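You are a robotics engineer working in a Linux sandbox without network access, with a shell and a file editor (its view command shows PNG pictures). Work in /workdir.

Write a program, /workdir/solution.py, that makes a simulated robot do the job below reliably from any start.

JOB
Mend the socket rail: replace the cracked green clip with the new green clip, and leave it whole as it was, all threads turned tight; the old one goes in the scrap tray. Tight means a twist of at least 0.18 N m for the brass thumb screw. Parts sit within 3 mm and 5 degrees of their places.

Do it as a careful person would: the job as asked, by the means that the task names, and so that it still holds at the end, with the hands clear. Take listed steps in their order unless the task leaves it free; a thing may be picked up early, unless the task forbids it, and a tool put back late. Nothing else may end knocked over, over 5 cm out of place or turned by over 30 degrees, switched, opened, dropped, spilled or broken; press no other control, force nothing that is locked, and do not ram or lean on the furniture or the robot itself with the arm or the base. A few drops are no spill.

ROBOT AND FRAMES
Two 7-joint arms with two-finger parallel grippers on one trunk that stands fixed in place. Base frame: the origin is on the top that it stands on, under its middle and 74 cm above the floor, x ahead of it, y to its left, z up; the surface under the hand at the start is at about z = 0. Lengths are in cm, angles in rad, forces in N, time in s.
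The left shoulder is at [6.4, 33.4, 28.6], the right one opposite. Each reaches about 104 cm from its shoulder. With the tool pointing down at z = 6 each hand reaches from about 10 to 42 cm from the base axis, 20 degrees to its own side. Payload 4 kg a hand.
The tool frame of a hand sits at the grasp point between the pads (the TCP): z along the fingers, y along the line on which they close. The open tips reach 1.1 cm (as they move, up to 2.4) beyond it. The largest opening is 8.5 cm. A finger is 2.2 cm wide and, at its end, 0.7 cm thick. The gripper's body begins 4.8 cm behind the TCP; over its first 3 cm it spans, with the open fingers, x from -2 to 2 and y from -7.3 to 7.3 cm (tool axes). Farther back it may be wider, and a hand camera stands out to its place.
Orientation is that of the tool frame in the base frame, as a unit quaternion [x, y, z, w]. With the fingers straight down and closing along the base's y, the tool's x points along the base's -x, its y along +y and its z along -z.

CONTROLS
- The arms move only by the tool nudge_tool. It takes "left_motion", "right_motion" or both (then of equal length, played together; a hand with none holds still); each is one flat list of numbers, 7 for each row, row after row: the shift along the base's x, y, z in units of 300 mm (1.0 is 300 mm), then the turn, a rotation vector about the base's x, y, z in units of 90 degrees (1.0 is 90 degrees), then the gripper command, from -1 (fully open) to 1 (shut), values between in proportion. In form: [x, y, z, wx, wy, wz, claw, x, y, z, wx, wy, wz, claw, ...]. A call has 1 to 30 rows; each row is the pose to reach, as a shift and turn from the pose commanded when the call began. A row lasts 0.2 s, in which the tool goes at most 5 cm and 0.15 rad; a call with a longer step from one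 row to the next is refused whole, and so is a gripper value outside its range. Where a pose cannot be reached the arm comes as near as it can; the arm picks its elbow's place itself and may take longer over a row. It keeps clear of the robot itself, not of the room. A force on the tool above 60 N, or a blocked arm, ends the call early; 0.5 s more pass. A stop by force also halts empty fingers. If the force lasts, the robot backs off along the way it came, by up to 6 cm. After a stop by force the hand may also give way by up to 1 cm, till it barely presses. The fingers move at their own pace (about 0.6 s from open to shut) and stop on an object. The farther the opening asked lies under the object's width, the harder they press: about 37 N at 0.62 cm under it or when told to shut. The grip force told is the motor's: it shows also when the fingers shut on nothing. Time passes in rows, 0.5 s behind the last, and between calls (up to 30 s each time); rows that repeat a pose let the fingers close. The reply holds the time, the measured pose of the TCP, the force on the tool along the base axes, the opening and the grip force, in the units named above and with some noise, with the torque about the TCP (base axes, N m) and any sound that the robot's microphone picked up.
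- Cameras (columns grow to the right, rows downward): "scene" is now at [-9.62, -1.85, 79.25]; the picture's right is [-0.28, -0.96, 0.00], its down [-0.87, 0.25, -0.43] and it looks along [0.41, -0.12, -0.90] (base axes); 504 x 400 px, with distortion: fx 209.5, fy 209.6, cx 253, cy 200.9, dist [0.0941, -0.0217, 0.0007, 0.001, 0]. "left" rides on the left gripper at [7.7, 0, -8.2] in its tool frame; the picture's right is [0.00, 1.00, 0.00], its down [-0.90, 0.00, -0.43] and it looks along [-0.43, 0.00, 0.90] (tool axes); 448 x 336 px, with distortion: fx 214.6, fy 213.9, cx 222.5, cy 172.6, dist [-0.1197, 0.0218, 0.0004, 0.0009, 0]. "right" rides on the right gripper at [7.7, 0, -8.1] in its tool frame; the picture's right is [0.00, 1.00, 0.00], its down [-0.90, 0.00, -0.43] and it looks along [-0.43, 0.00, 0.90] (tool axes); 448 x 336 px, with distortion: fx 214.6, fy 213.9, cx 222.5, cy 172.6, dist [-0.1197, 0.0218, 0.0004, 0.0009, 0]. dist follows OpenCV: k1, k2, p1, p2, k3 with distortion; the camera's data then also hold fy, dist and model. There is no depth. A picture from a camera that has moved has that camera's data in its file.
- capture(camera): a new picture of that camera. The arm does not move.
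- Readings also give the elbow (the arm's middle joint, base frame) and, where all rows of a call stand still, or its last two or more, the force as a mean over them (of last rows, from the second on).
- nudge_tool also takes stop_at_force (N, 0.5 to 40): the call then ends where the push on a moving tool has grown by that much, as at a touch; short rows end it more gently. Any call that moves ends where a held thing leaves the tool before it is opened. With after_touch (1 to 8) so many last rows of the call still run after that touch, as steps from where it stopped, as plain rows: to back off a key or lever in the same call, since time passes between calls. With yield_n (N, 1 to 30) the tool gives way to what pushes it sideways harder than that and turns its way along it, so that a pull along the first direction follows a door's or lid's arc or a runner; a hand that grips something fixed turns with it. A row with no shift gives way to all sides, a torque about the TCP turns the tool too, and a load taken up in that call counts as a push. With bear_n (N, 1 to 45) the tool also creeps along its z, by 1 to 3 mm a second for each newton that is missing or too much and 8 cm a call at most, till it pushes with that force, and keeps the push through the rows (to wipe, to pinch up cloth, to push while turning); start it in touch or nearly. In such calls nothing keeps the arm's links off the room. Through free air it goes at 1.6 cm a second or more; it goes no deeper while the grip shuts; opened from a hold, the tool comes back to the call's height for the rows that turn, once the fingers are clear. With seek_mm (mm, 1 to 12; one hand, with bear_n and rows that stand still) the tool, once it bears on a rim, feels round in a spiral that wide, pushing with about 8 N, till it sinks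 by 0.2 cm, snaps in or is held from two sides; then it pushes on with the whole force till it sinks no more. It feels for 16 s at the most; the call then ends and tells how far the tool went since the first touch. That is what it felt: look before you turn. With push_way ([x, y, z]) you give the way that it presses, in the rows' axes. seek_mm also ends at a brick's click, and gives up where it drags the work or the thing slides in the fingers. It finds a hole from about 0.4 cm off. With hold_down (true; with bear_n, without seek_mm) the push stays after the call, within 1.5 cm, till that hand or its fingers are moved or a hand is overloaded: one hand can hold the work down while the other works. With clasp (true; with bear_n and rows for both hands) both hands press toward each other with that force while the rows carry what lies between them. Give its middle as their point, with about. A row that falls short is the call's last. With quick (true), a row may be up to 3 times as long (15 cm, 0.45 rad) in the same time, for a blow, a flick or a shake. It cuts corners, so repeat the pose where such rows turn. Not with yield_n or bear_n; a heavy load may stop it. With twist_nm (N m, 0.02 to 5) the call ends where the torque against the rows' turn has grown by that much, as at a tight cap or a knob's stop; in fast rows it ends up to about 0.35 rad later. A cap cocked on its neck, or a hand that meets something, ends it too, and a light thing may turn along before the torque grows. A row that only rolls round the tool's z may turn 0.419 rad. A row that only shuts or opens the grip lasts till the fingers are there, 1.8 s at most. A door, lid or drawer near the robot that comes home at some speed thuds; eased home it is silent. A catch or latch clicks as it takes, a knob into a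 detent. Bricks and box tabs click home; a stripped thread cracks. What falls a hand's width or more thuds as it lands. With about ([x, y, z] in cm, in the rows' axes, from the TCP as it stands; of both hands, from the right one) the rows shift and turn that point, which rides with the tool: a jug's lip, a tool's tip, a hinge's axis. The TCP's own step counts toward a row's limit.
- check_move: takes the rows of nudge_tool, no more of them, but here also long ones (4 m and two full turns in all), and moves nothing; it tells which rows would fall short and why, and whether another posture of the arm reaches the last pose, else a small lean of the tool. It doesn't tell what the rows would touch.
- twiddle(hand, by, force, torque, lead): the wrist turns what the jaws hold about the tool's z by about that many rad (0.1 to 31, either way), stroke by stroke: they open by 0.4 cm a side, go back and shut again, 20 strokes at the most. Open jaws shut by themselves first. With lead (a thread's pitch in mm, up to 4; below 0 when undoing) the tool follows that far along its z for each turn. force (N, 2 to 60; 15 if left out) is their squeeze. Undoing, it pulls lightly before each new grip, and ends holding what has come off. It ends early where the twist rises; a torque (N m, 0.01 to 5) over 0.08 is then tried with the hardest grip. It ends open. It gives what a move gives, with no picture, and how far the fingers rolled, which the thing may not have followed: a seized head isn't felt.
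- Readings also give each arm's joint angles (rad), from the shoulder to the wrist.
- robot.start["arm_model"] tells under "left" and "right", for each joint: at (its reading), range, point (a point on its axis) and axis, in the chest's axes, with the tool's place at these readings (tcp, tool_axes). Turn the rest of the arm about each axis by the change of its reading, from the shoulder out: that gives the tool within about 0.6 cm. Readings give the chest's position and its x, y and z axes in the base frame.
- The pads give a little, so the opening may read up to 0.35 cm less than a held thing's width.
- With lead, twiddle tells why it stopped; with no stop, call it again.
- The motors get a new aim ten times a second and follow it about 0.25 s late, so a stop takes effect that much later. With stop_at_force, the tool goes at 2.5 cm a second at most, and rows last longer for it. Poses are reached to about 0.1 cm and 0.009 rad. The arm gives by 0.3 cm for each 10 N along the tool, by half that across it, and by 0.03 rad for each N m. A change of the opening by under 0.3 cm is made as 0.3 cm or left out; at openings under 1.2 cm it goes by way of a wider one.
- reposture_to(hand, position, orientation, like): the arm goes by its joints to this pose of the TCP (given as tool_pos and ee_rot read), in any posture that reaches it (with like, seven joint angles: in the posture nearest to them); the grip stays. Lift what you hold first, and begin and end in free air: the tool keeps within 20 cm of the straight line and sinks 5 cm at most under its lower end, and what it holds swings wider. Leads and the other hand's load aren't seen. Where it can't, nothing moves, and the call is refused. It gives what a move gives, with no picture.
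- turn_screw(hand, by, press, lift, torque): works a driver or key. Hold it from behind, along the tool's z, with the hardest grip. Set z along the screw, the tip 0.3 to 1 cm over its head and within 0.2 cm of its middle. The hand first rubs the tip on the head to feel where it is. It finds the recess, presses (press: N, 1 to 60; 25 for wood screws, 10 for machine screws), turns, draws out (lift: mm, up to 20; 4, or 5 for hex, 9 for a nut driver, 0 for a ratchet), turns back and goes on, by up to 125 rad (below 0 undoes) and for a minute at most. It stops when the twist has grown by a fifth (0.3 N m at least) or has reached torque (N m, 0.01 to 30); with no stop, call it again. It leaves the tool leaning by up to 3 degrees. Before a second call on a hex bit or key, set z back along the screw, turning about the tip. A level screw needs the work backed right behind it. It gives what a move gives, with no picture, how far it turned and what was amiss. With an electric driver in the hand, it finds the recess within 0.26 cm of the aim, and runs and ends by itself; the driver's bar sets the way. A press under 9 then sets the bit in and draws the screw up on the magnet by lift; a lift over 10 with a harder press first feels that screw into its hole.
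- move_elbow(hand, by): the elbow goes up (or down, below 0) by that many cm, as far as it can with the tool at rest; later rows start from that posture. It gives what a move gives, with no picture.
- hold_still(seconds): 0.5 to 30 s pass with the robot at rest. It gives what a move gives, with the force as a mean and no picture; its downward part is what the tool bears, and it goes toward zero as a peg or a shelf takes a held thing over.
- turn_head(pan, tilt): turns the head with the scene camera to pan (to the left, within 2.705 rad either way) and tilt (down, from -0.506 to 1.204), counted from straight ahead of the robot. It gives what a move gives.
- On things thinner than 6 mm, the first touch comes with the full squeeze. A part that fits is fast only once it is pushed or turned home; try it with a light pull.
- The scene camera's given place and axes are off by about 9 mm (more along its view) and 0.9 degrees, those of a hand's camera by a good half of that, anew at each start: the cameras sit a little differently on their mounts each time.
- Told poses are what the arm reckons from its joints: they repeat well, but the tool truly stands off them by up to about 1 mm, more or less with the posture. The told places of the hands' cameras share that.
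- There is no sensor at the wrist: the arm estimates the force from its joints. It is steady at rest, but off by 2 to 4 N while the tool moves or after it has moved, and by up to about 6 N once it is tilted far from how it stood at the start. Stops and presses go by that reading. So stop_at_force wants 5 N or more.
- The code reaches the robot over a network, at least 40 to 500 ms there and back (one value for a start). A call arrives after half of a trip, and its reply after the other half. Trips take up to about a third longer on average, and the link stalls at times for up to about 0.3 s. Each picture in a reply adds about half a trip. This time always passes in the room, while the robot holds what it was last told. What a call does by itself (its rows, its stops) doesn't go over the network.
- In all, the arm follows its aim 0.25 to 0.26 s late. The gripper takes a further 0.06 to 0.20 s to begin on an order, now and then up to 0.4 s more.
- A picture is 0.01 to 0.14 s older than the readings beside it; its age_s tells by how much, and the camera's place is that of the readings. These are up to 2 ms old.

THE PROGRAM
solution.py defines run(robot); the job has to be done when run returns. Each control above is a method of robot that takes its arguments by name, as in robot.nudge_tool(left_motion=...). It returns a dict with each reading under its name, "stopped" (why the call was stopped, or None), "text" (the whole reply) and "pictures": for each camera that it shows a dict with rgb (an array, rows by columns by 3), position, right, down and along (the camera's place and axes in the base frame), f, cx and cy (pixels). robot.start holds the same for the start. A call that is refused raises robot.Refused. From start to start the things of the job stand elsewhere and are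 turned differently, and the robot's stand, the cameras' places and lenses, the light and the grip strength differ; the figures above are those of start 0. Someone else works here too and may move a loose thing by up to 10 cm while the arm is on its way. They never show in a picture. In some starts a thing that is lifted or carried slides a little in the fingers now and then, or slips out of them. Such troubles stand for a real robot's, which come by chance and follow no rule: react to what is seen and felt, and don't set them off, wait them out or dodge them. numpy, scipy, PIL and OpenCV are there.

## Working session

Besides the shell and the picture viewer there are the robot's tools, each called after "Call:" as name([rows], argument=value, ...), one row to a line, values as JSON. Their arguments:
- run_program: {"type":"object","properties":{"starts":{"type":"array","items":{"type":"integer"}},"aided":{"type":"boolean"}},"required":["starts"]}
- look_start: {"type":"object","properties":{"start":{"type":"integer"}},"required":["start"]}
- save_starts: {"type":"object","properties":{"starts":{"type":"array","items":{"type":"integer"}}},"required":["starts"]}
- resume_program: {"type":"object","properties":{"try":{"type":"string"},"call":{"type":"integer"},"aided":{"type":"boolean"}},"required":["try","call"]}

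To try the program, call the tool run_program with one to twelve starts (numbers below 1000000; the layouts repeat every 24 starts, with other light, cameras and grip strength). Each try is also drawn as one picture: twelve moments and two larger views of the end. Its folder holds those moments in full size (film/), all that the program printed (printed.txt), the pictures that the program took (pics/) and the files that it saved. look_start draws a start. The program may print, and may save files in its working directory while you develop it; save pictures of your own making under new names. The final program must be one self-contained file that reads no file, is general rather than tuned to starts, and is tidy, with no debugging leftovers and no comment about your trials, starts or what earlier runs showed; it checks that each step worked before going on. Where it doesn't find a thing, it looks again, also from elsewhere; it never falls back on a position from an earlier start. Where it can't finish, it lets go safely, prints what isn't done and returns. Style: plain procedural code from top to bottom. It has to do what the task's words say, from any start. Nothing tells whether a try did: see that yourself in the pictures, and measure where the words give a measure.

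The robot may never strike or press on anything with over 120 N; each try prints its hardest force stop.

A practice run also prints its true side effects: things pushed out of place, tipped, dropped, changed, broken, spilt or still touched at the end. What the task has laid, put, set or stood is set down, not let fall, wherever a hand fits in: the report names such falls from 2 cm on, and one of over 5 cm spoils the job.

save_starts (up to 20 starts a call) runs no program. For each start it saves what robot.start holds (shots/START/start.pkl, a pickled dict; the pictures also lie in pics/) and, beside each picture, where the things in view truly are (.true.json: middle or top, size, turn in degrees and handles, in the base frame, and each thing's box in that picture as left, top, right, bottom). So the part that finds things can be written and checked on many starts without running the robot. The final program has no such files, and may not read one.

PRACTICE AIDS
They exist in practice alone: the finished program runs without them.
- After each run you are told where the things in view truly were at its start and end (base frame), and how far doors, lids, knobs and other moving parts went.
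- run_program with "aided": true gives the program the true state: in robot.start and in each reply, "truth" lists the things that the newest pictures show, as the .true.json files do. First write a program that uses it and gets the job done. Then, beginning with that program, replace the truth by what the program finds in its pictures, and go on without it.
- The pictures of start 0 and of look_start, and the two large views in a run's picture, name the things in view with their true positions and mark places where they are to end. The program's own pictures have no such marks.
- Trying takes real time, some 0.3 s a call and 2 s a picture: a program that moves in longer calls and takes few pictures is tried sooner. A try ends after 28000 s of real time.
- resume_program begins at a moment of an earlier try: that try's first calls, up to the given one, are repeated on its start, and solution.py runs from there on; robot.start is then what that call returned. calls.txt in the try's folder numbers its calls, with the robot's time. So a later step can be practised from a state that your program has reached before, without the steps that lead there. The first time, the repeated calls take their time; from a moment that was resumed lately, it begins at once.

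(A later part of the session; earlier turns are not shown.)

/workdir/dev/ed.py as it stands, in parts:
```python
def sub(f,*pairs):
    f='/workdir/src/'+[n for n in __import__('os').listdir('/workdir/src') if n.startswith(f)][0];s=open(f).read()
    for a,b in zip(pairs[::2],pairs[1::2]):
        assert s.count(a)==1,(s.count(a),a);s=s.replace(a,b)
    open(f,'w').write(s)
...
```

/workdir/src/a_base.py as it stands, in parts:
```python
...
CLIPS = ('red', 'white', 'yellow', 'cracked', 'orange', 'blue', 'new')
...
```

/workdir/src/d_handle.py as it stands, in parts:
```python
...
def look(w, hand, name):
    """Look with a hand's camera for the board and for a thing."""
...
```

```bash
cd /workdir && cat src/d_handle.py; cat src/e_job.py
```

```text
# ---------------------------------------------------------------- keeping track of things

def see(w, view, name, spread=0):
    """Update where a thing is from a view: close to where it was, or else within `spread`. False if it isn't seen."""
    around = where(w, name if name in w.on else 'board')
    place, support = fit(w, view, name, around) if name in w.on else (None, 0)
    if support < 0.7 and spread:
        guess = spot(w, view, name, around, spread)
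        for turn in () if guess is None else (0, np.pi / 2) if name in CLIPS else (0,):
            other, better = fit(w, view, name, guess @ pose(yaw=turn), 0.8)
            if better > support:
                place, support = other, better
    if support < (0.4 if name in ('leaflet', 'cracked') else 0.55):
        return False
    if place[:3, 0] @ around[:3, 0] < 0 and name != 'leaflet':
        place = place @ pose(yaw=np.pi)
    note(w, name, place)
    return True


def look(w, hand, name):
    """Look with a hand's camera for the board and for a thing."""
    view = capture(w, hand)
    if name == 'board' or rides(w, name, 'board'):
        return see(w, view, 'board', 14) and (name == 'board' or see(w, view, name, 6 * (not engaged(w, name))))
    see(w, view, 'board')
    return see(w, view, name, 14)


def search(w, name):
    """Look for a thing from more and more places until a hand's camera has seen it from close by."""
    last = where(w, name if name in w.on else 'board')[:2, 3]
    behind_arms = [top[:2] * 1.45 for top in SHOULDER.values()]
    ring = [last + 22 * np.array([np.cos(angle), np.sin(angle)]) for angle in np.arange(6) * np.pi / 3]
    points = [last] * (name in w.on) + sorted(behind_arms, key=lambda point: norm(point - last))[:1] + ring
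    for skip, point in product((0, 5), points):
        hand = visit(w, point, 20, skip=skip)
        for camera in [hand, 'scene'] if hand else ['scene']:
            view = capture(w, camera)
            if see(w, view, name, 70):
                hand = visit(w, where(w, name)[:2, 3], 12 if name in CLIPS else 18, skip=skip)
                if hand and see(w, capture(w, hand), name, 8):
                    return
    raise RuntimeError(f'the {TITLES[name]} is nowhere to be seen')


# ---------------------------------------------------------------- handling things

def grasps(name):
    """Ways to hold a thing: tool poses in its frame, its width between the fingers, and how awkward each way is."""
    if name == 'screw':
        yaws, pitches, tips = np.arange(12) * np.pi / 6, [0], 2.8
    elif name == 'green socket':
        yaws, pitches, tips = np.arange(8) * np.pi / 4, (0, 0.2, 0.4), 1.5
    else:
        yaws, pitches, tips = np.arange(4) * np.pi / 2, np.arange(-4, 6) * 0.15, 0.55
    yaw, pitch = grid(yaws, pitches).T
    half = SHAPES[name][0].half
    widths = 2 * np.where(abs(np.cos(yaw)) > 0.7, half[1], half[0])
    height = tips + 0.6 * np.cos(pitch) + 0.8 * abs(np.sin(pitch))
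    tools = pose(0, 0, height, yaw, -pitch) @ DOWN @ pose(z=0.6 - finger_reach(widths))
    return tools, widths, 3 * abs(pitch) + (pitch < 0) + (widths > 2 * half[1])


def effort(w, name, places):
    """How awkward it is to hold a thing at each of the places: hands x grasps x places, infinite where impossible."""
    tools, widths, awkward = grasps(name)
    spins = pose(yaw=np.arange(0, 2 * np.pi, 0.4 if name == 'screw' else 7))
    costs = np.full((2, len(tools), len(places)), np.inf)
    for (h, hand), width in product(enumerate(HANDS), set(widths)):
        at = (np.asarray(places)[None] @ tools[widths == width, None]).reshape(-1, 4, 4)
        balls, span = np.vstack(hand_balls(width + SLACK) @ spins), stretch(hand, at)
        fingers, body = (np.minimum(*(clearance(w, hand, each, balls[part], name, True) for each in (at, at @ HOVER)))
                         for part in (balls[:, 3] < 1, balls[:, 3] >= 1))
        cost = np.maximum([5 * (0.3 - fingers), 1.5 - body, (30 - span) / 8, (span - 70) / 6], 0).sum(0)
        costs[h, widths == width] = np.where(np.minimum(fingers, body) < 0, np.inf, cost).reshape(-1, len(places))
    return costs + awkward[:, None] / 2


def free_places(w, name, point):
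    """Places on the table round a point, in line with the board, that leave room for a thing and the fingers."""
    board = where(w, 'board')
    places = board @ pose(*grid(np.arange(-45, 46, 3), np.r_[-44.7:-8:3, 8.7:30:3]).T)
    feet = [corners(w, each) for each in ('board', 'tray', 'leaflet', 'new')] + [solid.corners for solid in TRUNK]
    feet = np.vstack(feet)
    sides = ConvexHull(feet[feet[:, 2] < 0.5, :2]).equations
    on_table = (places[:, :2, 3] @ sides[:, :2].T + sides[:, 2]).max(1) < 0
    places = places[on_table & (room_around(w, places[:, :3, 3] + (0, 0, 1), TRUNK, name) > 4.4)]
    distance = norm(places[:, :2, 3] - point[:2], axis=1)
    return places[np.argsort(distance)[:50]], np.sort(distance)[:50]


def can_carry(w, hand, name, grasp, width, goal):
    held = SimpleNamespace(**vars(w) | {'on': w.on | {name: hand}, 'at': w.at | {name: inv(grasp)}})
    return route(held, hand, above(w, name, where(w, name)) @ grasp, above(w, name, goal) @ grasp, width) is not None


def above(w, name, place):
    """Where a carried thing is just clear of a place."""
    in_tray = norm(place[:3, 3] - where(w, 'tray')[:3, 3]) < 5
    return pose(z=0.7 + HANGS.get(name, 0) + 2.8 * in_tray) @ place


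def approach(w, name, goals, extra=0.0, sliding=False):
    """Put open fingers round a thing, in a grasp that also suits one of the goals (all of them, for sliding).

    Gives the hand, the grasp, the width and the goal's number, or None if no grasp serves.
    """
    tools, widths, _ = grasps(name)
    seen_by = w.on[name] if name == 'green socket' and w.on[name] in CLIPS else name
    setbacks = np.zeros((2, len(tools), 1))
    if sliding:
        setbacks[:, widths > widths.min()] = np.inf
    for _ in range(10):
        place = where(w, name)
        costs = effort(w, name, np.r_[[place], goals()])
        there = costs[..., 1:].max(2, keepdims=True) if sliding else costs[..., 1:] + extra
        costs = costs[..., :1] + there + setbacks + [way_to(w, hand, place @ tools)[:, None] for hand in HANDS]
        h, g, goal = np.unravel_index(costs.argmin(), costs.shape)
        if costs[h, g, goal] == np.inf:
            return None
        hand, grasp = HANDS[h], tools[g]
        park(w, OTHER[hand])
        if name != 'screw' and not sliding and not can_carry(w, hand, name, grasp, widths[g], goals()[goal]):
            setbacks[h, g] += 3
        elif not travel(w, hand, place @ grasp @ HOVER, widths[g] + SLACK):
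            setbacks[h, g] += 10
        elif not look(w, hand, seen_by) and not engaged(w, seen_by):
            setbacks[h, g] += 1
            search(w, 'board')
            search(w, seen_by)
        elif near(where(w, name), place, 0.8, 0.15):
            target = where(w, name) @ grasp
            if glide(w, hand, target @ HOVER) and glide(w, hand, target, 0.5, stop_at_force=9):
                return hand, grasp, widths[g], goal
            setbacks[h, g] += 2
            glide(w, hand, target @ HOVER)
    raise RuntimeError(f'the fingers do not get round the {TITLES[name]}')


def settle(w, hand, target):
    """Take out what is left of the tool's error."""
    return near(where(w, hand), target, 0.08, 0.01) or glide(w, hand, target)


def holding(w, hand, width):
    return abs(w.told[hand + '_gripper_width'] - width) < 0.35 and w.told[hand + '_grip_force'] > 8


def take(w, name, goals, extra=0.0, sliding=False):
    """Grip a thing as approach() chooses. Gives the hand, the width and the goal's number, or None."""
    for _ in range(4):
        choice = approach(w, name, goals, extra, sliding)
        if choice is None:
            return None
        hand, grasp, width, goal = choice
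        set_jaws(w, hand, width - 0.9)
        if holding(w, hand, width):
            note(w, name, where(w, hand) @ inv(grasp), hand)
            return hand, width, goal
        withdraw(w, hand, max(width, w.told[hand + '_gripper_width']))
    raise RuntimeError(f'the {TITLES[name]} cannot be gripped')


def withdraw(w, hand, width):
    set_jaws(w, hand, min(width + SLACK, WIDE_OPEN))
    glide(w, hand, where(w, hand) @ HOVER, 1.5)


def release(w, hand, name, width, on, level):
    """Let go of a thing that now rests on `on` at that level, and back off."""
    place = where(w, name)
    note(w, name, pose(*place[:2, 3], level, yaw_of(place)), on)
    withdraw(w, hand, width)


def carry(w, name, on, goals, extra=0.0):
    """Lift a thing and set it down on `on` at the handiest of the goals, by way of the table if need be."""
    for _ in range(6):
        support, targets = on, goals
        grip = take(w, name, goals, extra)
        if grip is None:
            relays, distance = free_places(w, name, (where(w, name) + goals()[0])[:3, 3] / 2)
            onward = (effort(w, name, relays) + (effort(w, name, goals()) + extra).min(2, keepdims=True)).min((0, 1))
            support, targets = 'table', lambda: relays
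            grip = take(w, name, targets, onward + distance / 20)
        if grip is None:
            break
        hand, width, goal = grip
        if set_down(w, hand, name, width, support, lambda: targets()[goal]) and targets is goals:
            return hand
    raise RuntimeError(f'the {TITLES[name]} cannot be brought to its place')


def set_down(w, hand, name, width, on, goal):
    """Carry the held thing to its goal, lower it and let go. False if it was lost or didn't get there."""
    glide(w, hand, above(w, name, where(w, name)) @ inv(w.at[name]), 0.5)
    if name == 'stop':
        note(w, 'screw', where(w, 'stop') @ pose(HOLE - SEATS['stop'], 0, -HANGS['stop']))
    for _ in range(4):
        place = goal()
        arrived = travel(w, hand, above(w, name, place) @ inv(w.at[name]))
        if not holding(w, hand, width):
            raise RuntimeError('lost')
        if not arrived:
            raise RuntimeError('no way')
        if on != 'table':
            look(w, hand, on)
        if near(goal(), place, 0.8, 0.15):
            break
    target = goal() @ inv(w.at[name])
    settle(w, hand, above(w, name, goal()) @ inv(w.at[name]))
    glide(w, hand, target, 0.25, stop_at_force=7)
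    if not near(where(w, hand), target, 0.4, 0.05):
        raise RuntimeError('blocked')
    release(w, hand, name, width, on, goal()[2, 3])
    if name == 'stop':
        note(w, 'screw', where(w, 'stop') @ pose(HOLE - SEATS['stop']))
    return look(w, hand, name)


def slide(w, name, along, home=False):
    """Slide a clip along the rail's line; when it goes home, on until it has met its neighbour."""
    for _ in range(4):
        grip = take(w, name, lambda: on_rail(w, np.linspace(along_rail(w, name), along, 6)), sliding=True)
        if grip is None:
            break
        hand, width, _ = grip
        grasp = inv(w.at[name])
        start, end = on_rail(w, along_rail(w, name)) @ grasp, on_rail(w, along - 0.2 * home) @ grasp
        follow(w, hand, np.r_[line(where(w, hand), start, 0.3), line(start, end, 0.5)], stop_at_force=12)
        release(w, hand, name, width, 'board', BOARD_TOP)
        if look(w, hand, name) and near(where(w, name), on_rail(w, along), 0.35, 0.1):
            return
    raise RuntimeError(f'the {TITLES[name]} does not slide to its place')


# ---------------------------------------------------------------- the steps of the job

def find_board(w, view):
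    guess = spot(w, view, 'board', pose(30, 0, 0, -np.pi / 2), 65)
    board, support = (None, 0) if guess is None else fit(w, view, 'board', guess, 1.0)
    if support < 0.6:
        return False
    lane = grid(np.arange(3, 17, 0.5), (-1, 0, 1), [BOARD_TOP + 1])
    boards = board @ pose(yaw=np.array([0, np.pi]))
    bare = sample(tint(view, 'wood'), project(view, apply(boards, lane))).mean(1)
    note(w, 'board', boards[bare.argmax()])
    for name, along in [*SEATS.items(), ('hole', HOLE)]:
        note(w, name, on_rail(w, along), 'board')
    for clip, colour in zip(SEATS, SOCKETS):
        note(w, colour + ' socket', where(w, clip) @ pose(z=CLIP_TOP), clip)
    note(w, 'screw', on_rail(w, HOLE) @ pose(z=-HANGS['stop']), 'stop')
    return True


def survey(w):
    """Find everything, first roughly from the head and then closely, and calibrate the cameras."""
    open_views = {hand: [new_view(w, hand, w.told['pictures'][hand])] for hand in HANDS}
    for hand in HANDS:
        glide(w, hand, pose(z=max(34 - where(w, hand)[2, 3], 0)) @ where(w, hand), 3)
    pan, tilt = w.told['head pan, tilt']
    for turn in (0, 0.4, -0.4, 0.9, -0.9):
        if turn:
            w.told = w.robot.turn_head(pan=pan + turn, tilt=tilt)
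        view = capture(w, 'scene')
        if ('board' in w.on or find_board(w, view)) and see(w, view, 'leaflet', 50):
            break
    else:
        raise RuntimeError('the board or the leaflet beside it is nowhere to be seen')
    for name in ('tray', 'new'):
        see(w, view, name, 70)

    # There is a wall behind the leaflet; whichever way it runs, all that is known so far is on this side of it.
    angles = yaw_of(where(w, 'leaflet')) + np.pi / 2 + np.linspace(-0.5, 0.5, 7)
    w.wall_normals = np.c_[np.cos(angles), np.sin(angles)]
    robot = TRUNK + arm_solids(w, 'left') + arm_solids(w, 'right')
    w.wall_offsets = np.vstack([corners(w, name)[:, :2] @ w.wall_normals.T for name in w.on]
                               + [solid.corners[:, :2] @ w.wall_normals.T + solid.skin for solid in robot]).max(0) + 2

    rough = where(w, 'board')
    for hand in sorted(HANDS, key=lambda hand: -norm(rough[:2, 3] - SHOULDER[hand][:2])):
        for skip in (0, 5, 10, 15):
            visit(w, rough[:2, 3], 20, [hand], skip)
            open_views[hand].append(capture(w, hand))
            if calibrate(w, hand, open_views[hand]):
                break
        else:
            raise RuntimeError(f'the {hand} camera does not make out its fingers')
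    search(w, 'board')
    correction = where(w, 'board') @ inv(rough)
    if near(where(w, 'board'), rough, 5, 0.1):
        w.trim['scene'] = inv(view.eye) @ correction @ view.eye
        for name in {'leaflet', 'tray', 'new'} & set(w.on):
            note(w, name, correction @ where(w, name))
    for name in ('tray', 'new'):
        search(w, name)


def fetch_new_clip(w):
    """Stand the new clip beside the rail's open end, where it can be given the socket and be put on the rail."""
    places, distance = free_places(w, 'new', on_rail(w, ENTRY)[:3, 3])
    extra = distance / 6 + norm(places[:, :3, 3] - where(w, 'new')[:3, 3], axis=1) / 15
    for name, up in (('new', pose()), ('green socket', pose(z=CLIP_TOP))):
        costs = effort(w, name, np.r_[[on_rail(w, ENTRY)], places] @ up)
        extra = extra + (costs[..., :1] + costs[..., 1:]).min((0, 1))
    carry(w, 'new', 'table', lambda: places, extra)


def twiddle(w, hand, **how):
    w.told = w.robot.twiddle(hand=hand, **how)
    w.jaws[hand] = w.told[hand + '_gripper_width'] - 0.9 * (w.told[hand + '_grip_force'] > 5)
    return w.told['stopped'] or ''


def leave_screw(w, hand, width):
    """Let go of the screw and unwind the wrist."""
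    withdraw(w, hand, width)
    wound = WRIST_SENSE[hand] * w.told[hand + '_joint angles'][6]
    follow(w, hand, where(w, hand) @ pose(yaw=np.linspace(0, -wound, 25)))


def undo_screw(w):
    """Undo the screw and, without taking it out of the end stop, draw the stop off the rail by it."""
    hand, grasp, width, _ = approach(w, 'screw', lambda: [on_rail(w, HOLE + 3)])
    for _ in range(4):
        if 'come off' in twiddle(w, hand, by=-13, lead=-1.0, force=25):
            break
    else:
        raise RuntimeError('the screw does not come out')
    shift = on_rail(w, HOLE + 3)[:3, 3] - where(w, 'hole')[:3, 3]
    target = pose(*shift) @ where(w, hand)
    glide(w, hand, target, 0.5, stop_at_force=12)
    target[2, 3] = BOARD_TOP + grasp[2, 3]
    glide(w, hand, target, 0.2, stop_at_force=7)
    note(w, 'stop', on_rail(w, SEATS['stop'] + 3))
    note(w, 'screw', on_rail(w, HOLE + 3))
    leave_screw(w, hand, width)


def set_stop_aside(w):
    places, distance = free_places(w, 'stop', on_rail(w, 17)[:3, 3])
    crowding = np.maximum(11 - norm(places[:, :3, 3] - where(w, 'new')[:3, 3], axis=1), 0)
    carry(w, 'stop', 'table', lambda: places, distance / 8 + crowding)


def slide_clips_off(w):
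    slide(w, 'blue', 18.3)
    slide(w, 'orange', 14.3)
    slide(w, 'cracked', ENTRY)


def move_socket(w):
    carry(w, 'green socket', 'new', lambda: [where(w, 'new') @ pose(z=CLIP_TOP)])


def scrap_old_clip(w):
    carry(w, 'cracked', 'tray', lambda: where(w, 'tray') @ pose(z=0.4, yaw=np.arange(12) * np.pi / 6))


def slide_clips_on(w):
    carry(w, 'new', 'board', lambda: [on_rail(w, ENTRY)])
    slide(w, 'new', SEATS['cracked'], home=True)
    slide(w, 'orange', SEATS['orange'], home=True)
    slide(w, 'blue', SEATS['blue'], home=True)


def refit_stop(w):
    """Stand the stop behind the rail, push it on by its screw, and turn the screw into its hole until it is tight."""
    carry(w, 'stop', 'board', lambda: [on_rail(w, 12.6)])
    hand, width, _ = take(w, 'screw', lambda: [where(w, 'hole')])
    seated = pose(*(where(w, 'hole')[:3, 3] - where(w, 'screw')[:3, 3])) @ where(w, hand)
    glide(w, hand, pose(z=0.25) @ where(w, hand))
    glide(w, hand, pose(z=0.25) @ seated, 0.4, stop_at_force=12)
    settle(w, hand, pose(z=0.25) @ seated)
    glide(w, hand, pose(z=-0.15) @ seated, 0.1)
    follow(w, hand, pose(z=-0.15) @ seated @ pose(yaw=np.linspace(0.1, 1.0, 10)))
    for _ in range(5):
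        if 'torque' in twiddle(w, hand, by=13, lead=1.0, force=25, torque=0.32):
            break
    twiddle(w, hand, by=1, lead=1.0, force=25, torque=0.32)
    note(w, 'stop', on_rail(w, SEATS['stop']))
    note(w, 'screw', on_rail(w, HOLE) @ pose(z=-HANGS['stop']), 'stop')
    leave_screw(w, hand, width)
    look(w, hand, 'stop')
    look(w, hand, 'screw')


def clear_hands(w):
    for hand in HANDS:
        park(w, hand)


STEPS = [('find the things', survey), ('undo the screw', undo_screw),
         ('set the end stop aside', set_stop_aside), ('slide the clips off', slide_clips_off),
         ('fetch the new clip', fetch_new_clip),
         ('move the socket to the new clip', move_socket), ('scrap the cracked clip', scrap_old_clip),
         ('slide the clips on', slide_clips_on), ('refit the end stop and tighten the screw', refit_stop),
         ('take the hands clear', clear_hands)]


def run(robot):
    w = SimpleNamespace(robot=robot, told=robot.start, on={}, at={}, jaws=dict.fromkeys(HANDS, WIDE_OPEN),
                        parked=dict.fromkeys(HANDS, False), trim=dict.fromkeys(HANDS + ('scene',), np.eye(4)))
    for number, (_, step) in enumerate(STEPS):
        try:
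            step(w)
        except (RuntimeError, robot.Refused) as trouble:
            print(f'Stopped because {trouble}. Not done:', '; '.join(title for title, _ in STEPS[number:]))
            return
    print('The socket rail is mended.')
```

```bash
cd /workdir && cat src/z_dev.py; cat mk.sh; cat dev/ed.py; cat dev/env.py; cat dev/show.py
```

```text
# ================= DEV HOOKS (logging only) =================
import pickle, os, sys, traceback, time
_LOG = open('log.txt', 'w', buffering=1); _N = [0]; _T = {}; _W = [None]
_TN = {'board': 'socket rail board', 'cracked': 'cracked green clip', 'new': 'green clip', 'stop': 'end stop', 'screw': 'brass thumb screw',
       **{c: c + ' clip' for c in ('red', 'white', 'yellow', 'orange', 'blue')}, **{c + ' socket': c + '-banded socket' for c in SOCKETS}}
def _log(*a):
    print('%6.1f' % (_W[0].told['t'] if _W[0] else 0), *a, file=_LOG)
def _r(v, n=2):
    return np.round(np.asarray(v, float), n).tolist()
def _err(w, name):
    if name not in w.on: return ''
    P = where(w, name); rel = inv(where(w, 'board')) @ P if 'board' in w.on and name != 'board' else P
    s = 'at %s y%.1f' % (_r(rel[:3, 3]), np.degrees(yaw_of(rel))) + (' lean%.0f' % np.degrees(lean_of(P)) if lean_of(P) > .01 else '')
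    t = _T.get(_TN.get(name))
    if t:
        c = corners(w, name); m = P[:3, 3] + P[:3, 2] * max(x.corners[:, 2].max() for x in SHAPES[name]) / 2
        s += ' ERR %s dz %.2f dyaw %.1f tilt %s' % (_r(m[:2] - t['centre'][:2]), c[:, 2].min() - t['foot_top_z'][0], (np.degrees(yaw_of(P)) - t['yaw'] + 90) % 180 - 90, t['tilt'])
    return s
def _swing(told, h):
    T = where(SimpleNamespace(told=told), h); a = T[:3, 3] - WRIST * T[:3, 2] - SHOULDER[h]; a /= norm(a)
    e = np.array(told[h + '_elbow']) - SHOULDER[h]; s = np.cross([0, 0, 1], a); s /= norm(s)
    return np.degrees(np.arctan2(e @ s, e @ np.cross(a, s)))
class _Spy:
    def __init__(s, r): s.r = r; s.start = r.start; s.Refused = r.Refused; s.n = 0
    def __getattr__(s, k):
        def call(**a):
            out = getattr(s.r, k)(**a); s.n += 1
            if k == 'capture':
                t = out.get('truth') or []
                _T.clear(); _T.update({x['name']: x for x in (t.get('things', t) if isinstance(t, dict) else t)})
                s.pic = out['pictures'][a['camera']]
                return out
            h = a.get('hand') or ('left' if 'left_motion' in a else 'right')
            extra = [x for x in out['text'].split('\n') if not x.startswith(('left_', 'right_', 't:', 'chest', 'head', 'truth', 'left joints allow', 'right joints allow'))]
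            who = [f.name for f in traceback.extract_stack()[-7:-1] if f.name not in ('follow', 'wrapped', 'glide')][-2:]
            if h + '_tool_pos' in out:
                print('%6.1f' % out['t'], '   #%d' % s.n, k[:5], h[0], '/'.join(who), _r(out[h + '_tool_pos']), 'f', _r(out[h + '_ft_force'], 1), 'w', out[h + '_gripper_width'], out[h + '_grip_force'],
                  'sw%.0f' % _swing(out, h), 'q7 %.2f' % out[h + '_joint angles'][6], ('STOP ' + out['stopped']) if out['stopped'] else '', ('!! ' + str(extra)) if extra else '', file=_LOG)
            return out
        return call
def _wrap(name, before=None, after=None):
    f = globals().get(name)
    if f is None: return
    def wrapped(w, *a, **k):
        _W[0] = w
        if before: before(w, *a, **k)
        r = f(w, *a, **k)
        if after: after(r, w, *a, **k)
        return r
    globals()[name] = wrapped
def _state(w):
    d = {k: v for k, v in vars(w).items() if k != 'robot'}; d['told'] = {k: v for k, v in w.told.items() if k != 'pictures'}
    return d
def _cap(r, w, camera):
    _N[0] += 1; os.makedirs('v', exist_ok=True)
    pickle.dump(dict(w=_state(w), pic=dict(w.robot.pic), camera=camera, truth=dict(_T), call=w.robot.n), open('v/%03d.pkl' % _N[0], 'wb'))
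_wrap('capture', None, _cap)
def _extra(r, w, hand, opening):
    if w.told[hand + '_grip_force'] > 8: capture(w, hand); _log('  inhand v%d' % _N[0])
_wrap('set_jaws', None, _extra)
_SUP = []
_wrap('fit', None, lambda r, w, *a, **k: _SUP.append(round(float(r[1]), 2)))
_wrap('see', lambda *a, **k: _SUP.clear(), lambda r, w, view, name, *a, **k: _log('  see v%d' % _N[0], view.camera[0], name, 'ok' if r else 'MISS', _SUP, _err(w, name)))
_wrap('calibrate', None, lambda r, w, hand, *a: _log('calibrate', hand, r, _r(w.trim[hand][:3, 3]), _r(np.degrees(Rotation.from_matrix(w.trim[hand][:3, :3]).as_rotvec()))))
_wrap('route', None, lambda r, w, hand, *a: r is None and _log('NOROUTE', hand))
_wrap('follow', None, lambda r, w, hand, tools, *a, **k: (not r or apart(where(w, hand), tools[-1])[0] > .15) and _log('SHORT' if not r else 'off', _r(apart(where(w, hand), tools[-1]), 3)))
_wrap('approach', None, lambda r, w, name, *a, **k: _log('approach', name, r and (r[0], round(np.degrees(yaw_of(r[1]))), round(np.degrees(np.arcsin(r[1][2, 0]))))))
for _n in ('search', 'carry', 'slide'):
    _wrap(_n, lambda w, name, *a, _n=_n, **k: _log(_n.upper(), name))
def _step(title, f):
    def g(w):
        _W[0] = w; _log('STEP', title, 'call', w.robot.n); pickle.dump(_state(w), open('state%d.pkl' % w.robot.n, 'wb')); f(w)
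    return title, g
STEPS = [_step(*s) for s in STEPS]
_run = run
def run(robot):
    try:
        if robot.start['t'] > 1:
            import glob
            for f in sorted(glob.glob('/workdir/runs/*/state*.pkl'))[::-1]:
                d = pickle.load(open(f, 'rb'))
                if abs(d['told']['t'] - robot.start['t']) < 8 and all(norm(np.subtract(d['told'][h + '_tool_pos'], robot.start[h + '_tool_pos'])) < .3 for h in HANDS): break
            else: print('no state'); return
            title = [l for l in open(os.path.dirname(f) + '/log.txt') if 'STEP' in l and l.split()[-1] == f.split('state')[-1][:-4]][0]
            k = [t in title for t, _ in STEPS].index(True); d.pop('told')
            STEPS[:k] = [('load', lambda w: vars(w).update(d))]
        _run(_Spy(robot))
    except Exception: print(traceback.format_exc()[-900:])
cat src/[a-z]_*.py > solution.py; [ -n "$1" ] && echo "$1" >> solution.py; python -m py_compile solution.py
def sub(f,*pairs):
    f='/workdir/src/'+[n for n in __import__('os').listdir('/workdir/src') if n.startswith(f)][0];s=open(f).read()
    for a,b in zip(pairs[::2],pairs[1::2]):
        assert s.count(a)==1,(s.count(a),a);s=s.replace(a,b)
    open(f,'w').write(s)
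def redef(f,name,text):
    import re
    f='/workdir/src/'+[n for n in __import__('os').listdir('/workdir/src') if n.startswith(f)][0];s=open(f).read()
    m=re.search(r'^def '+name+r'\(.*?(?=\n\n\n|\Z)',s,re.S|re.M);assert m,name
    rest=s[m.end():]
    s=s[:m.start()]+text.strip('\n')+(rest or '\n') if text else s[:m.start()-3]+(rest or '\n');open(f,'w').write(s)
import sys,pickle,json,time,glob
from PIL import Image
for f in sorted(glob.glob('/workdir/src/[a-y]*.py')): exec(compile(open(f).read(),f,'exec'))
def world(start):
    return SimpleNamespace(told=start,on={},at={},trim={c:np.eye(4) for c in HANDS+('scene',)})
def start_of(s): return pickle.load(open(f'/workdir/shots/{s}/start.pkl','rb'))
def truth_of(s): return {t['name']:t for t in json.load(open(f'/workdir/shots/{s}/pics/000_scene.true.json'))['things']}
def draw(view,items,sc=1,mask=None,gam=1):
    im=(view.rgb/255.)**gam*255
    if mask is not None: im=im*(1-.3*mask[...,None])+mask[...,None]*np.array([40,0,60])
    im=cv2.resize(im.clip(0,255).astype(np.uint8),None,fx=sc,fy=sc,interpolation=cv2.INTER_CUBIC)
    for P in items:
        for q in (project(view,P)+.5)*sc-.5:
            if 0<=q[0]<im.shape[1]-1 and 0<=q[1]<im.shape[0]-1: im[int(round(q[1])),int(round(q[0]))]=(0,255,255)
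    return im
def sheet(ims,cols,out='/workdir/pics/a.png'):
    h=max(i.shape[0] for i in ims);w=max(i.shape[1] for i in ims)
    W=np.zeros((h*((len(ims)+cols-1)//cols),w*cols,3),np.uint8)
    for k,i in enumerate(ims):W[h*(k//cols):h*(k//cols)+i.shape[0],w*(k%cols):w*(k%cols)+i.shape[1]]=i
    Image.fromarray(W).save(out)
def xyz(T): return None if T is None else [round(float(v),2) for v in (*T[:3,3],np.degrees(yaw_of(T)))]
def six(T): return np.r_[T[:3,3],np.degrees(Rotation.from_matrix(T[:3,:3]).as_rotvec())].round(2)
np.set_printoptions(suppress=True,linewidth=170)
def load(run,n):
    run=run if run.startswith('/') else '/workdir/runs/'+run.replace('_','_start') if 'start' not in run else '/workdir/runs/'+run
    d=pickle.load(open(f'{run}/v/{int(n):03d}.pkl','rb'));w=SimpleNamespace(**d['w']);v=new_view(w,d['camera'],d['pic']);v.truth=d['truth'];v.pic=d['pic'];return w,v
def zoom(w,v,name,P,size=760,radius=3,pad=14,both=True):
    pts=apply(P,outline(v,name,P));px=project(v,pts[:,0]);ok=(px>0).all(1)&(px<v.rgb.shape[1::-1]).all(1)
    lo=np.maximum(px[ok].min(0)-pad,0).astype(int);hi=np.minimum(px[ok].max(0)+pad,v.rgb.shape[1::-1]).astype(int);sc=max(1,int(size/(hi-lo).max()))
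    t=tint(v,COLOUR_OF[name]);e,_,sh,fo=edges(v,t,hidden(w,v,name),pts,radius)[:4];out=[]
    for im in ((v.rgb/255)**.75*255,np.dstack([t*200]*3))[:1+both]:
        im=cv2.resize(im[lo[1]:hi[1],lo[0]:hi[0]].astype(np.uint8),None,fx=sc,fy=sc,interpolation=cv2.INTER_CUBIC)
        for Q,c in ((px[sh],(0,255,255)),(e[fo&sh],(255,0,255))):
            for q in (Q-lo+.5)*sc-.5: cv2.circle(im,(int(round(q[0])),int(round(q[1]))),1,c,-1)
        out.append(im)
    return out
# show.py run:n[:name] ...   picture with believed outlines (+ tint of name)
exec(open('/workdir/dev/env.py').read())
ims=[];sc=float(__import__('os').environ.get('SC',1))
for a in sys.argv[1:]:
    p=a.split(':')
    for n in p[1].split(','):
        w,v=load(p[0],n);name=p[2] if len(p)>2 else None
        items=[]
        if name and name in w.on:
            P=where(w,name);Q,s=fit(w,v,name,P);print(a,n,'support',round(s,2),six(inv(P)@Q));items=[apply(Q,outline(v,name,Q)[:,0])]
        ims.append(draw(v,items,sc,hidden(w,v,name) if name else None))
        if name: ims.append(cv2.resize(np.dstack([tint(v,COLOUR_OF[name])*255]*3).astype(np.uint8),None,fx=sc,fy=sc))
sheet(ims,min(len(ims),int(4/sc)))
```

```bash
cd /workdir && ls runs; grep -v '   #' runs/014_start0/log.txt | cut -c1-170
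```

```text
003_start9
004_start15
005_start9
006_start9
007_start9
008_start16
008_start3
008_start9
009_start0
009_start12
009_start15
009_start8
010_start12
010_start13
010_start15
010_start8
011_start0
011_start12
011_start13
011_start19
012_start0
013_start0
014_start0
  54.4 STEP undo the screw call 0
  61.7   see v1 l board ok [0.98] at [19.79, -17.78, 0.0] y-71.7 ERR [0.09, -0.18] dz 0.00 dyaw 0.3 tilt 0
  61.7   see v1 l screw ok [1.0] at [8.5, 0.0, 1.6] y2.9 ERR [0.15, -0.15] dz 0.00 dyaw 3.2 tilt 0
  66.6 approach screw ('left', 0, 0)
 371.6 off [0.199, 0.0]
 373.3 off [0.174, 0.003]
 382.1 STEP set the end stop aside call 16
 382.1 CARRY stop
 386.1   see v2 l board ok [0.92] at [19.78, -17.45, 0.0] y-69.6 ERR [0.18, -0.15] dz 0.00 dyaw 0.4 tilt 0
 386.1   see v2 l stop ok [0.75] at [10.35, -0.1, 2.2] y-1.6 ERR [0.09, -0.09] dz 0.00 dyaw -0.2 tilt 0
 391.2 approach stop ('left', 0, 0)
 393.1   inhand v3
 398.2   inhand v4
 404.3   see v5 l board ok [1.0] at [19.64, -17.38, 0.0] y-69.5 ERR [0.04, -0.08] dz 0.00 dyaw 0.5 tilt 0
 404.3   see v5 l stop ok [0.88] at [15.73, 8.12, 0.0] y-2.7 ERR [0.07, -0.06] dz 0.00 dyaw -0.2 tilt 0
 404.3 STEP slide the clips off call 30
 404.3 SLIDE blue
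 407.6   see v6 l board ok [1.0] at [19.76, -17.46, 0.0] y-69.6 ERR [0.16, -0.16] dz 0.00 dyaw 0.4 tilt 0
 407.6   see v6 l blue ok [0.8] at [2.53, 0.0, 2.2] y0.0 ERR [-0.06, 0.17] dz 0.00 dyaw 0.4 tilt 0
 412.4 approach blue ('left', 0, 0)
 414.3   inhand v7
 427.1   see v8 l board ok [0.87] at [19.75, -17.33, 0.0] y-69.6 ERR [0.15, -0.03] dz 0.00 dyaw 0.4 tilt 0
 427.1   see v8 l blue ok [0.89] at [18.73, -0.02, 2.2] y-0.1 ERR [0.06, -0.09] dz 0.00 dyaw 0.3 tilt 0
 429.4   see v9 l board ok [0.86] at [19.75, -17.34, 0.0] y-69.6 ERR [0.15, -0.04] dz 0.00 dyaw 0.4 tilt 0
 429.4   see v9 l blue ok [0.88] at [18.73, -0.01, 2.2] y-0.8 ERR [0.07, -0.1] dz 0.00 dyaw -0.4 tilt 0
 434.6 approach blue ('left', 0, 0)
 436.5   inhand v10
 441.8   see v11 l board ok [0.88] at [19.75, -17.35, 0.0] y-69.6 ERR [0.15, -0.05] dz 0.00 dyaw 0.4 tilt 0
 441.8   see v11 l blue ok [0.98] at [18.36, 0.04, 2.2] y1.0 ERR [0.08, -0.14] dz 0.00 dyaw 1.4 tilt 0
 441.8 SLIDE orange
 445.1   see v12 l board ok [1.0] at [19.76, -17.41, 0.0] y-69.6 ERR [0.16, -0.11] dz 0.00 dyaw 0.4 tilt 0
 445.1   see v12 l orange ok [0.78] at [-1.25, -0.0, 2.2] y0.0 ERR [-0.07, 0.16] dz -0.00 dyaw 0.4 tilt 0
 450.0 approach orange ('left', 0, 0)
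 451.9   inhand v13
 464.3   see v14 l board ok [0.91] at [19.77, -17.4, 0.0] y-69.6 ERR [0.17, -0.1] dz 0.00 dyaw 0.4 tilt 0
 464.3   see v14 l orange ok [1.0] at [14.24, -0.02, 2.2] y0.5 ERR [0.02, 0.15] dz 0.00 dyaw 1.0 tilt 0
 464.3 SLIDE cracked
 467.4   see v15 l board ok [1.0] at [19.76, -17.45, 0.0] y-69.6 ERR [0.16, -0.15] dz 0.00 dyaw 0.4 tilt 0
 467.4   see v15 l cracked ok [0.7] at [-5.1, -0.0, 2.2] y-0.0 ERR [-0.12, 0.13] dz -0.00 dyaw 0.4 tilt 0
 472.5 approach cracked ('left', 0, 0)
 474.5   inhand v16
 486.4   see v17 l board ok [0.91] at [19.76, -17.45, 0.0] y-69.6 ERR [0.16, -0.15] dz 0.00 dyaw 0.4 tilt 0
 486.4   see v17 l cracked ok [0.79] at [10.05, 0.05, 2.2] y-0.6 ERR [0.11, -0.15] dz 0.00 dyaw -0.2 tilt 0
 488.7   see v18 l board ok [0.9] at [19.76, -17.45, 0.0] y-69.6 ERR [0.16, -0.15] dz 0.00 dyaw 0.4 tilt 0
 488.7   see v18 l cracked ok [0.75] at [10.06, 0.03, 2.2] y0.0 ERR [0.09, -0.17] dz 0.00 dyaw 0.4 tilt 0
 493.6 approach cracked ('left', 0, 0)
 495.5   inhand v19
 500.8   see v20 l board ok [0.87] at [19.77, -17.45, 0.0] y-69.6 ERR [0.17, -0.15] dz 0.00 dyaw 0.4 tilt 0
 500.8   see v20 l cracked ok [0.77] at [9.77, 0.01, 2.2] y0.3 ERR [0.09, -0.1] dz -0.00 dyaw 0.7 tilt 0
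 500.8 STEP fetch the new clip call 83
 500.8 CARRY new
 509.6   see v21 l board ok [0.93] at [19.94, -17.26, 0.0] y-69.5 ERR [0.34, 0.04] dz 0.00 dyaw 0.5 tilt 0
 509.6   see v21 l new ok [0.98] at [-7.37, -21.67, 0.0] y8.7 ERR [0.06, -0.16] dz 0.00 dyaw 0.2 tilt 0
 514.7 approach new ('left', 0, 0)
 516.6   inhand v22
 526.7   inhand v23
 532.3   see v24 l board ok [1.0] at [19.69, -17.36, 0.0] y-69.7 ERR [0.09, -0.06] dz 0.00 dyaw 0.3 tilt 0
 532.3   see v24 l new ok [0.98] at [6.23, 8.82, 0.0] y0.1 ERR [0.12, -0.13] dz 0.00 dyaw 0.5 tilt 0
 532.3 STEP move the socket to the new clip call 98
 532.3 CARRY green socket
 536.7   see v25 l board ok [0.97] at [19.78, -17.45, 0.0] y-69.6 ERR [0.18, -0.15] dz 0.00 dyaw 0.4 tilt 0
 536.7   see v25 l cracked ok [0.79] at [9.67, -0.0, 2.2] y0.7 ERR [0.05, -0.02] dz -0.00 dyaw 1.0 tilt 0
 541.8 approach green socket ('left', 0, 0)
 543.7   inhand v26
 548.3   inhand v27
 548.3   see v28 l board ok [1.0] at [19.71, -17.48, 0.0] y-69.6 ERR [0.11, -0.18] dz 0.00 dyaw 0.4 tilt 0
 548.3   see v28 l new ok [0.99] at [6.1, 8.84, 0.0] y0.2 ERR [0.12, -0.13] dz 0.00 dyaw 0.6 tilt 0
 556.2   see v29 l board ok [0.99] at [19.73, -17.49, 0.0] y-69.6 ERR [0.13, -0.19] dz 0.00 dyaw 0.4 tilt 0
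 556.2   see v29 l green socket MISS [0.37, 0.53] at [6.03, 8.79, 1.6] y0.0 ERR [-0.02, 0.02] dz -0.00 dyaw 1.4 tilt 0
 558.6   see v30 l board ok [0.99] at [19.74, -17.49, 0.0] y-69.6 ERR [0.14, -0.19] dz 0.00 dyaw 0.4 tilt 0
 558.6   see v30 l new ok [0.88] at [6.22, 8.82, 0.0] y0.2 ERR [0.07, -0.15] dz 0.00 dyaw 0.6 tilt 0
 563.4 approach green socket ('left', 0, 0)
 565.2   inhand v31
 569.0   inhand v32
 569.0   see v33 l board ok [1.0] at [19.72, -17.5, 0.0] y-69.7 ERR [0.12, -0.2] dz 0.00 dyaw 0.3 tilt 0
 569.0   see v33 l new ok [0.98] at [6.22, 8.84, 0.0] y0.2 ERR [0.07, -0.16] dz 0.00 dyaw 0.6 tilt 0
 577.1   see v34 l board ok [1.0] at [19.77, -17.58, 0.0] y-69.6 ERR [0.17, -0.28] dz 0.00 dyaw 0.4 tilt 0
 577.1   see v34 l green socket MISS [0.33, 0.43] at [6.2, 8.81, 1.6] y-0.0 ERR [0.08, -0.03] dz -0.00 dyaw 0.4 tilt 0
 579.5   see v35 l board ok [0.99] at [19.73, -17.49, 0.0] y-69.6 ERR [0.13, -0.19] dz 0.00 dyaw 0.4 tilt 0
 579.5   see v35 l new ok [0.95] at [6.27, 8.8, 0.0] y0.3 ERR [0.06, -0.11] dz 0.00 dyaw 0.7 tilt 0
 584.4 approach green socket ('left', 0, 0)
 586.3   inhand v36
 590.2   inhand v37
 590.2   see v38 l board ok [1.0] at [19.72, -17.5, 0.0] y-69.6 ERR [0.12, -0.2] dz 0.00 dyaw 0.4 tilt 0
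 590.2   see v38 l new ok [1.0] at [6.26, 8.83, 0.0] y0.0 ERR [0.08, -0.09] dz 0.00 dyaw 0.4 tilt 0
 598.4   see v39 l board ok [0.99] at [19.73, -17.49, 0.0] y-69.6 ERR [0.13, -0.19] dz 0.00 dyaw 0.4 tilt 0
 598.4   see v39 l green socket MISS [0.31, 0.48] at [6.34, 8.82, 1.6] y-0.5 ERR [0.1, -0.16] dz 0.00 dyaw 1.0 tilt 0
 600.8   see v40 l board ok [0.99] at [19.74, -17.47, 0.0] y-69.6 ERR [0.14, -0.17] dz 0.00 dyaw 0.4 tilt 0
 600.8   see v40 l new ok [0.91] at [6.36, 8.81, 0.0] y0.4 ERR [0.11, -0.16] dz 0.00 dyaw 0.7 tilt 0
 605.7 approach green socket ('left', 0, 0)
 607.6   inhand v41
 611.4   inhand v42
 611.4   see v43 l board ok [1.0] at [19.7, -17.48, 0.0] y-69.7 ERR [0.1, -0.18] dz 0.00 dyaw 0.3 tilt 0
 611.4   see v43 l new ok [0.98] at [6.3, 8.87, 0.0] y-0.2 ERR [0.11, -0.11] dz 0.00 dyaw 0.2 tilt 0
 619.4   see v44 l board ok [0.99] at [19.74, -17.51, 0.0] y-69.6 ERR [0.14, -0.21] dz 0.00 dyaw 0.4 tilt 0
 619.4   see v44 l green socket MISS [0.27, 0.48] at [6.25, 8.81, 1.6] y-0.0 ERR [0.08, -0.2] dz 0.00 dyaw 1.4 tilt 0
 621.8   see v45 l board ok [0.98] at [19.76, -17.48, 0.0] y-69.7 ERR [0.16, -0.18] dz 0.00 dyaw 0.3 tilt 0
 621.8   see v45 l new ok [0.96] at [6.22, 8.82, 0.0] y-0.0 ERR [0.09, -0.14] dz 0.00 dyaw 0.3 tilt 0
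 626.7 approach green socket ('left', 0, 0)
 628.6   inhand v46
 632.4   inhand v47
 632.4   see v48 l board ok [1.0] at [19.72, -17.49, 0.0] y-69.7 ERR [0.12, -0.19] dz 0.00 dyaw 0.3 tilt 0
 632.4   see v48 l new ok [0.98] at [6.17, 8.9, 0.0] y0.4 ERR [0.1, -0.08] dz 0.00 dyaw 0.7 tilt 0
 639.2   see v49 l board ok [0.99] at [19.74, -17.47, 0.0] y-69.6 ERR [0.14, -0.17] dz 0.00 dyaw 0.4 tilt 0
 639.2   see v49 l green socket MISS [0.33, 0.44] at [6.23, 8.9, 1.6] y0.2 ERR [0.06, -0.11] dz 0.00 dyaw 1.5 tilt 0
 641.1   see v50 l board ok [0.99] at [19.74, -17.47, 0.0] y-69.7 ERR [0.14, -0.17] dz 0.00 dyaw 0.3 tilt 0
 641.1   see v50 l new ok [0.94] at [6.19, 8.86, 0.0] y0.5 ERR [0.11, -0.09] dz 0.00 dyaw -0.2 tilt 0
 646.1 approach green socket ('left', 0, 0)
 647.9   inhand v51
 651.7   inhand v52
 651.7   see v53 l board ok [1.0] at [19.73, -17.47, 0.0] y-69.7 ERR [0.13, -0.17] dz 0.00 dyaw 0.3 tilt 0
 651.7   see v53 l new ok [0.98] at [6.18, 8.93, 0.0] y-0.1 ERR [0.16, -0.07] dz 0.00 dyaw -0.8 tilt 0
 660.0   see v54 l board ok [0.99] at [19.73, -17.47, 0.0] y-69.6 ERR [0.13, -0.17] dz 0.00 dyaw 0.4 tilt 0
 660.0   see v54 l green socket MISS [0.3, 0.46] at [6.23, 8.94, 1.6] y-0.0 ERR [0.08, -0.1] dz -0.00 dyaw 1.4 tilt 0
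```

View /workdir/start0/pics/000_scene.png

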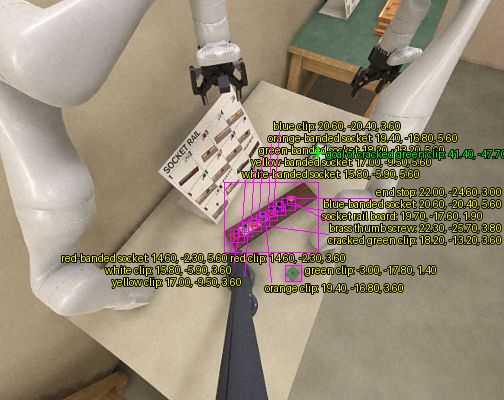

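```bash
cd /workdir && python dev/show.py 014_0:2,3,4,5,7,16,22,23,25,26,27,29
```

```text
(no output)
```

View /workdir/pics/a.png

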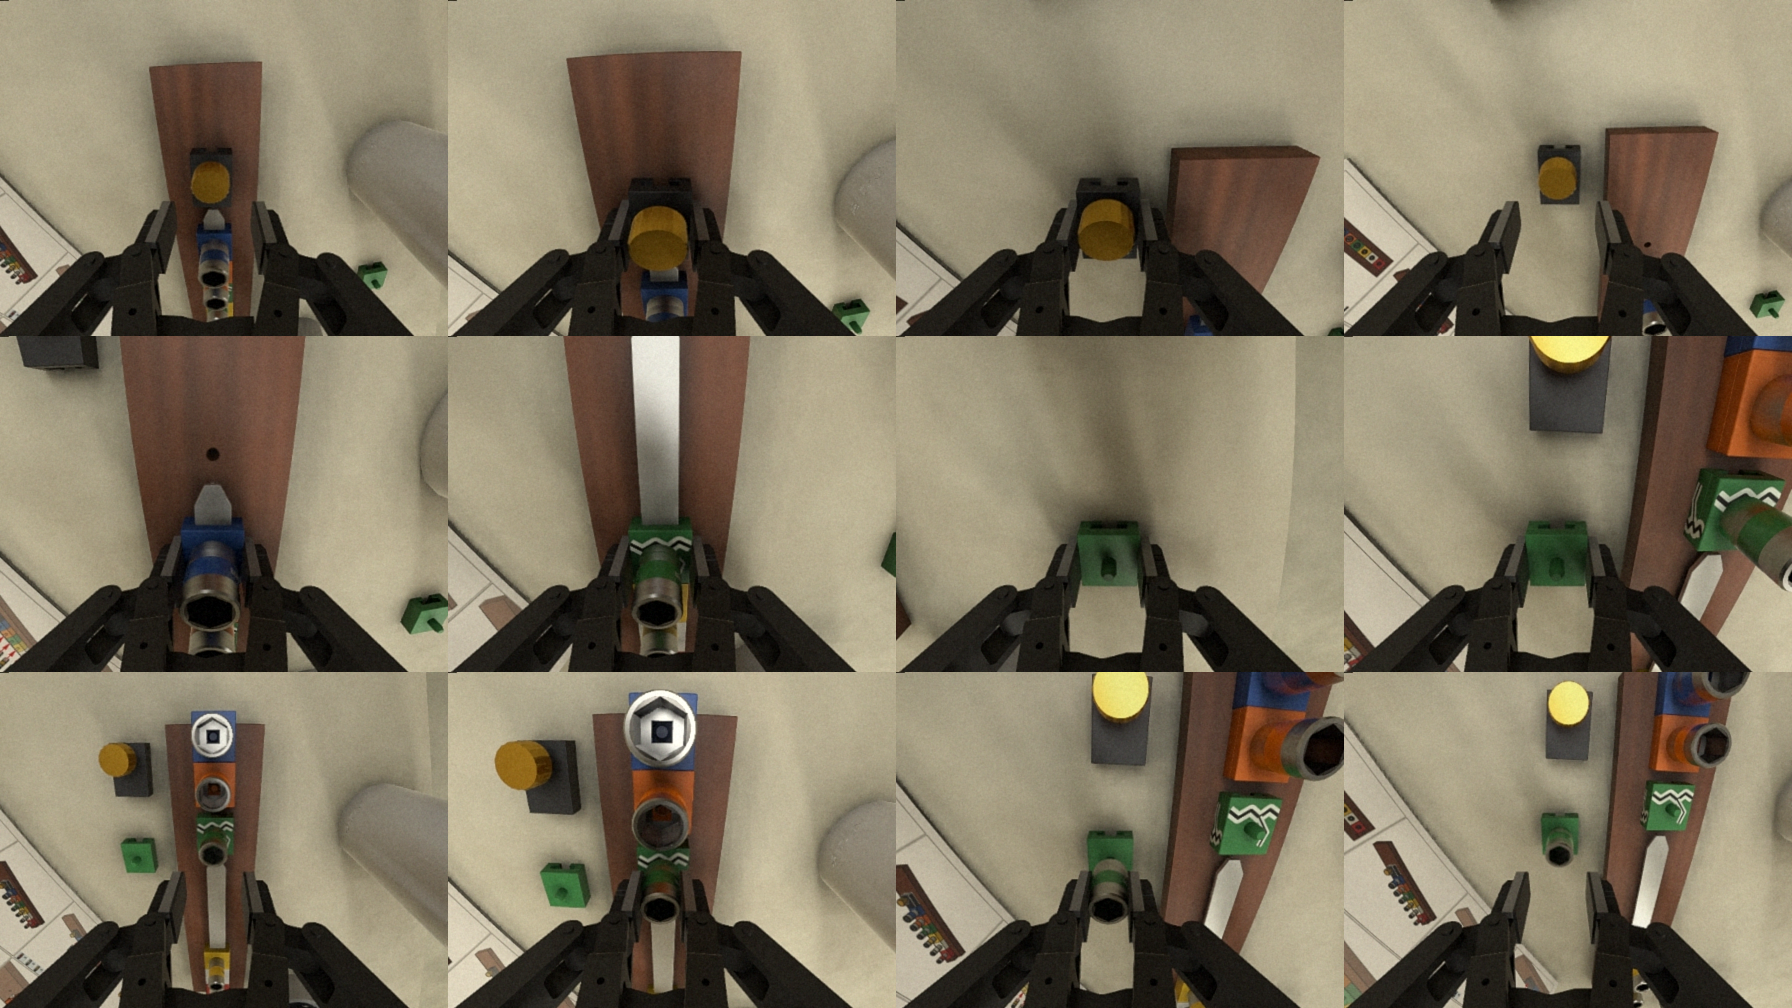

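```bash
cd /workdir && python - <<'E'
exec(open('dev/ed.py').read())
sub('d_',"    return look(w, hand, name)\n\n\ndef slide","    return look(w, hand, on if on in CLIPS else name)\n\n\ndef slide")
E
bash mk.sh; head -3 runs/014_start0/calls.txt; grep -n ' 53[0-9]\.' runs/014_start0/calls.txt | cut -c1-150 | head; ls runs/014_start0
```

```text
1 1.1 s nudge_tool
2 2.8 s nudge_tool
3 3.0 s capture
124:124 530.4 s nudge_tool
125:125 532.3 s nudge_tool
126:126 532.5 s capture
127:127 535.0 s nudge_tool
128:128 536.7 s nudge_tool
129:129 537.0 s capture
130:130 538.4 s nudge_tool
calls.txt
film
film.png
log.txt
pics
printed.txt
solution.py
state0.pkl
state16.pkl
state30.pkl
state83.pkl
state98.pkl
v
```

Call:
resume_program(try="014_start0", call=126, aided=true)

```text
start 0: the program ran to its end; ended at 936 s after 142 calls; force stops 0; side effects: none; picture: runs/015_start0/film.png
truly, at the start (base frame, cm): socket rail board middle [19.7, -17.6, 1.9], turned -72.0 degrees; red clip middle [14.6, -2.3, 3.6], turned -72.0 degrees; red-banded socket middle [14.6, -2.3, 5.6], turned -72.0 degrees; white clip middle [15.8, -5.9, 3.6], turned -72.0 degrees; white-banded socket middle [15.8, -5.9, 5.6], turned -72.0 degrees; yellow clip middle [17.0, -9.5, 3.6], turned -72.0 degrees; yellow-banded socket middle [17.0, -9.5, 5.6], turned -72.0 degrees; green clip middle [-3.0, -17.8, 1.4], turned -61.0 degrees; green-banded socket middle [18.2, -13.2, 5.6], turned -72.0 degrees; orange clip middle [19.4, -16.8, 3.6], turned -72.0 degrees; orange-banded socket middle [19.4, -16.8, 5.6], turned -72.0 degrees; blue clip middle [20.6, -20.4, 3.6], turned -72.0 degrees; blue-banded socket middle [20.6, -20.4, 5.6], turned -72.0 degrees; end stop middle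 [22.0, -24.6, 3.0], turned -72.0 degrees; brass thumb screw middle [22.3, -25.7, 3.8], turned -72.0 degrees; cracked green clip middle [18.2, -13.2, 3.6], turned -72.0 degrees
truly, at the end (base frame, cm): socket rail board middle [19.8, -17.2, 1.9], turned -69.0 degrees; red clip middle [14.2, -2.1, 3.6], turned -69.0 degrees; red-banded socket middle [14.2, -2.1, 5.6], turned -70.0 degrees; white clip middle [15.5, -5.7, 3.6], turned -69.0 degrees; white-banded socket middle [15.6, -5.7, 5.6], turned -69.0 degrees; yellow clip middle [16.8, -9.3, 3.6], turned -69.0 degrees; yellow-banded socket middle [16.9, -9.2, 5.6], turned -70.0 degrees; green clip middle [18.2, -12.8, 3.6], turned -70.0 degrees; green-banded socket middle [18.2, -12.8, 5.6], turned -70.0 degrees; orange clip middle [19.5, -16.4, 3.6], turned -69.0 degrees; orange-banded socket middle [19.4, -16.3, 5.6], turned -70.0 degrees; blue clip middle [20.8, -20.0, 3.6], turned -69.0 degrees; blue-banded socket middle [20.9, -19.9, 5.6], turned -66.0 degrees; end stop middle [22.4, -24.2, 3.0], turned -70.0 degrees; brass thumb screw middle [22.7, -25.1, 3.8], turned 70.0 degrees; cracked green clip middle [41.4, -47.8, 1.8], turned -75.0 degrees
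The socket rail is mended.
```

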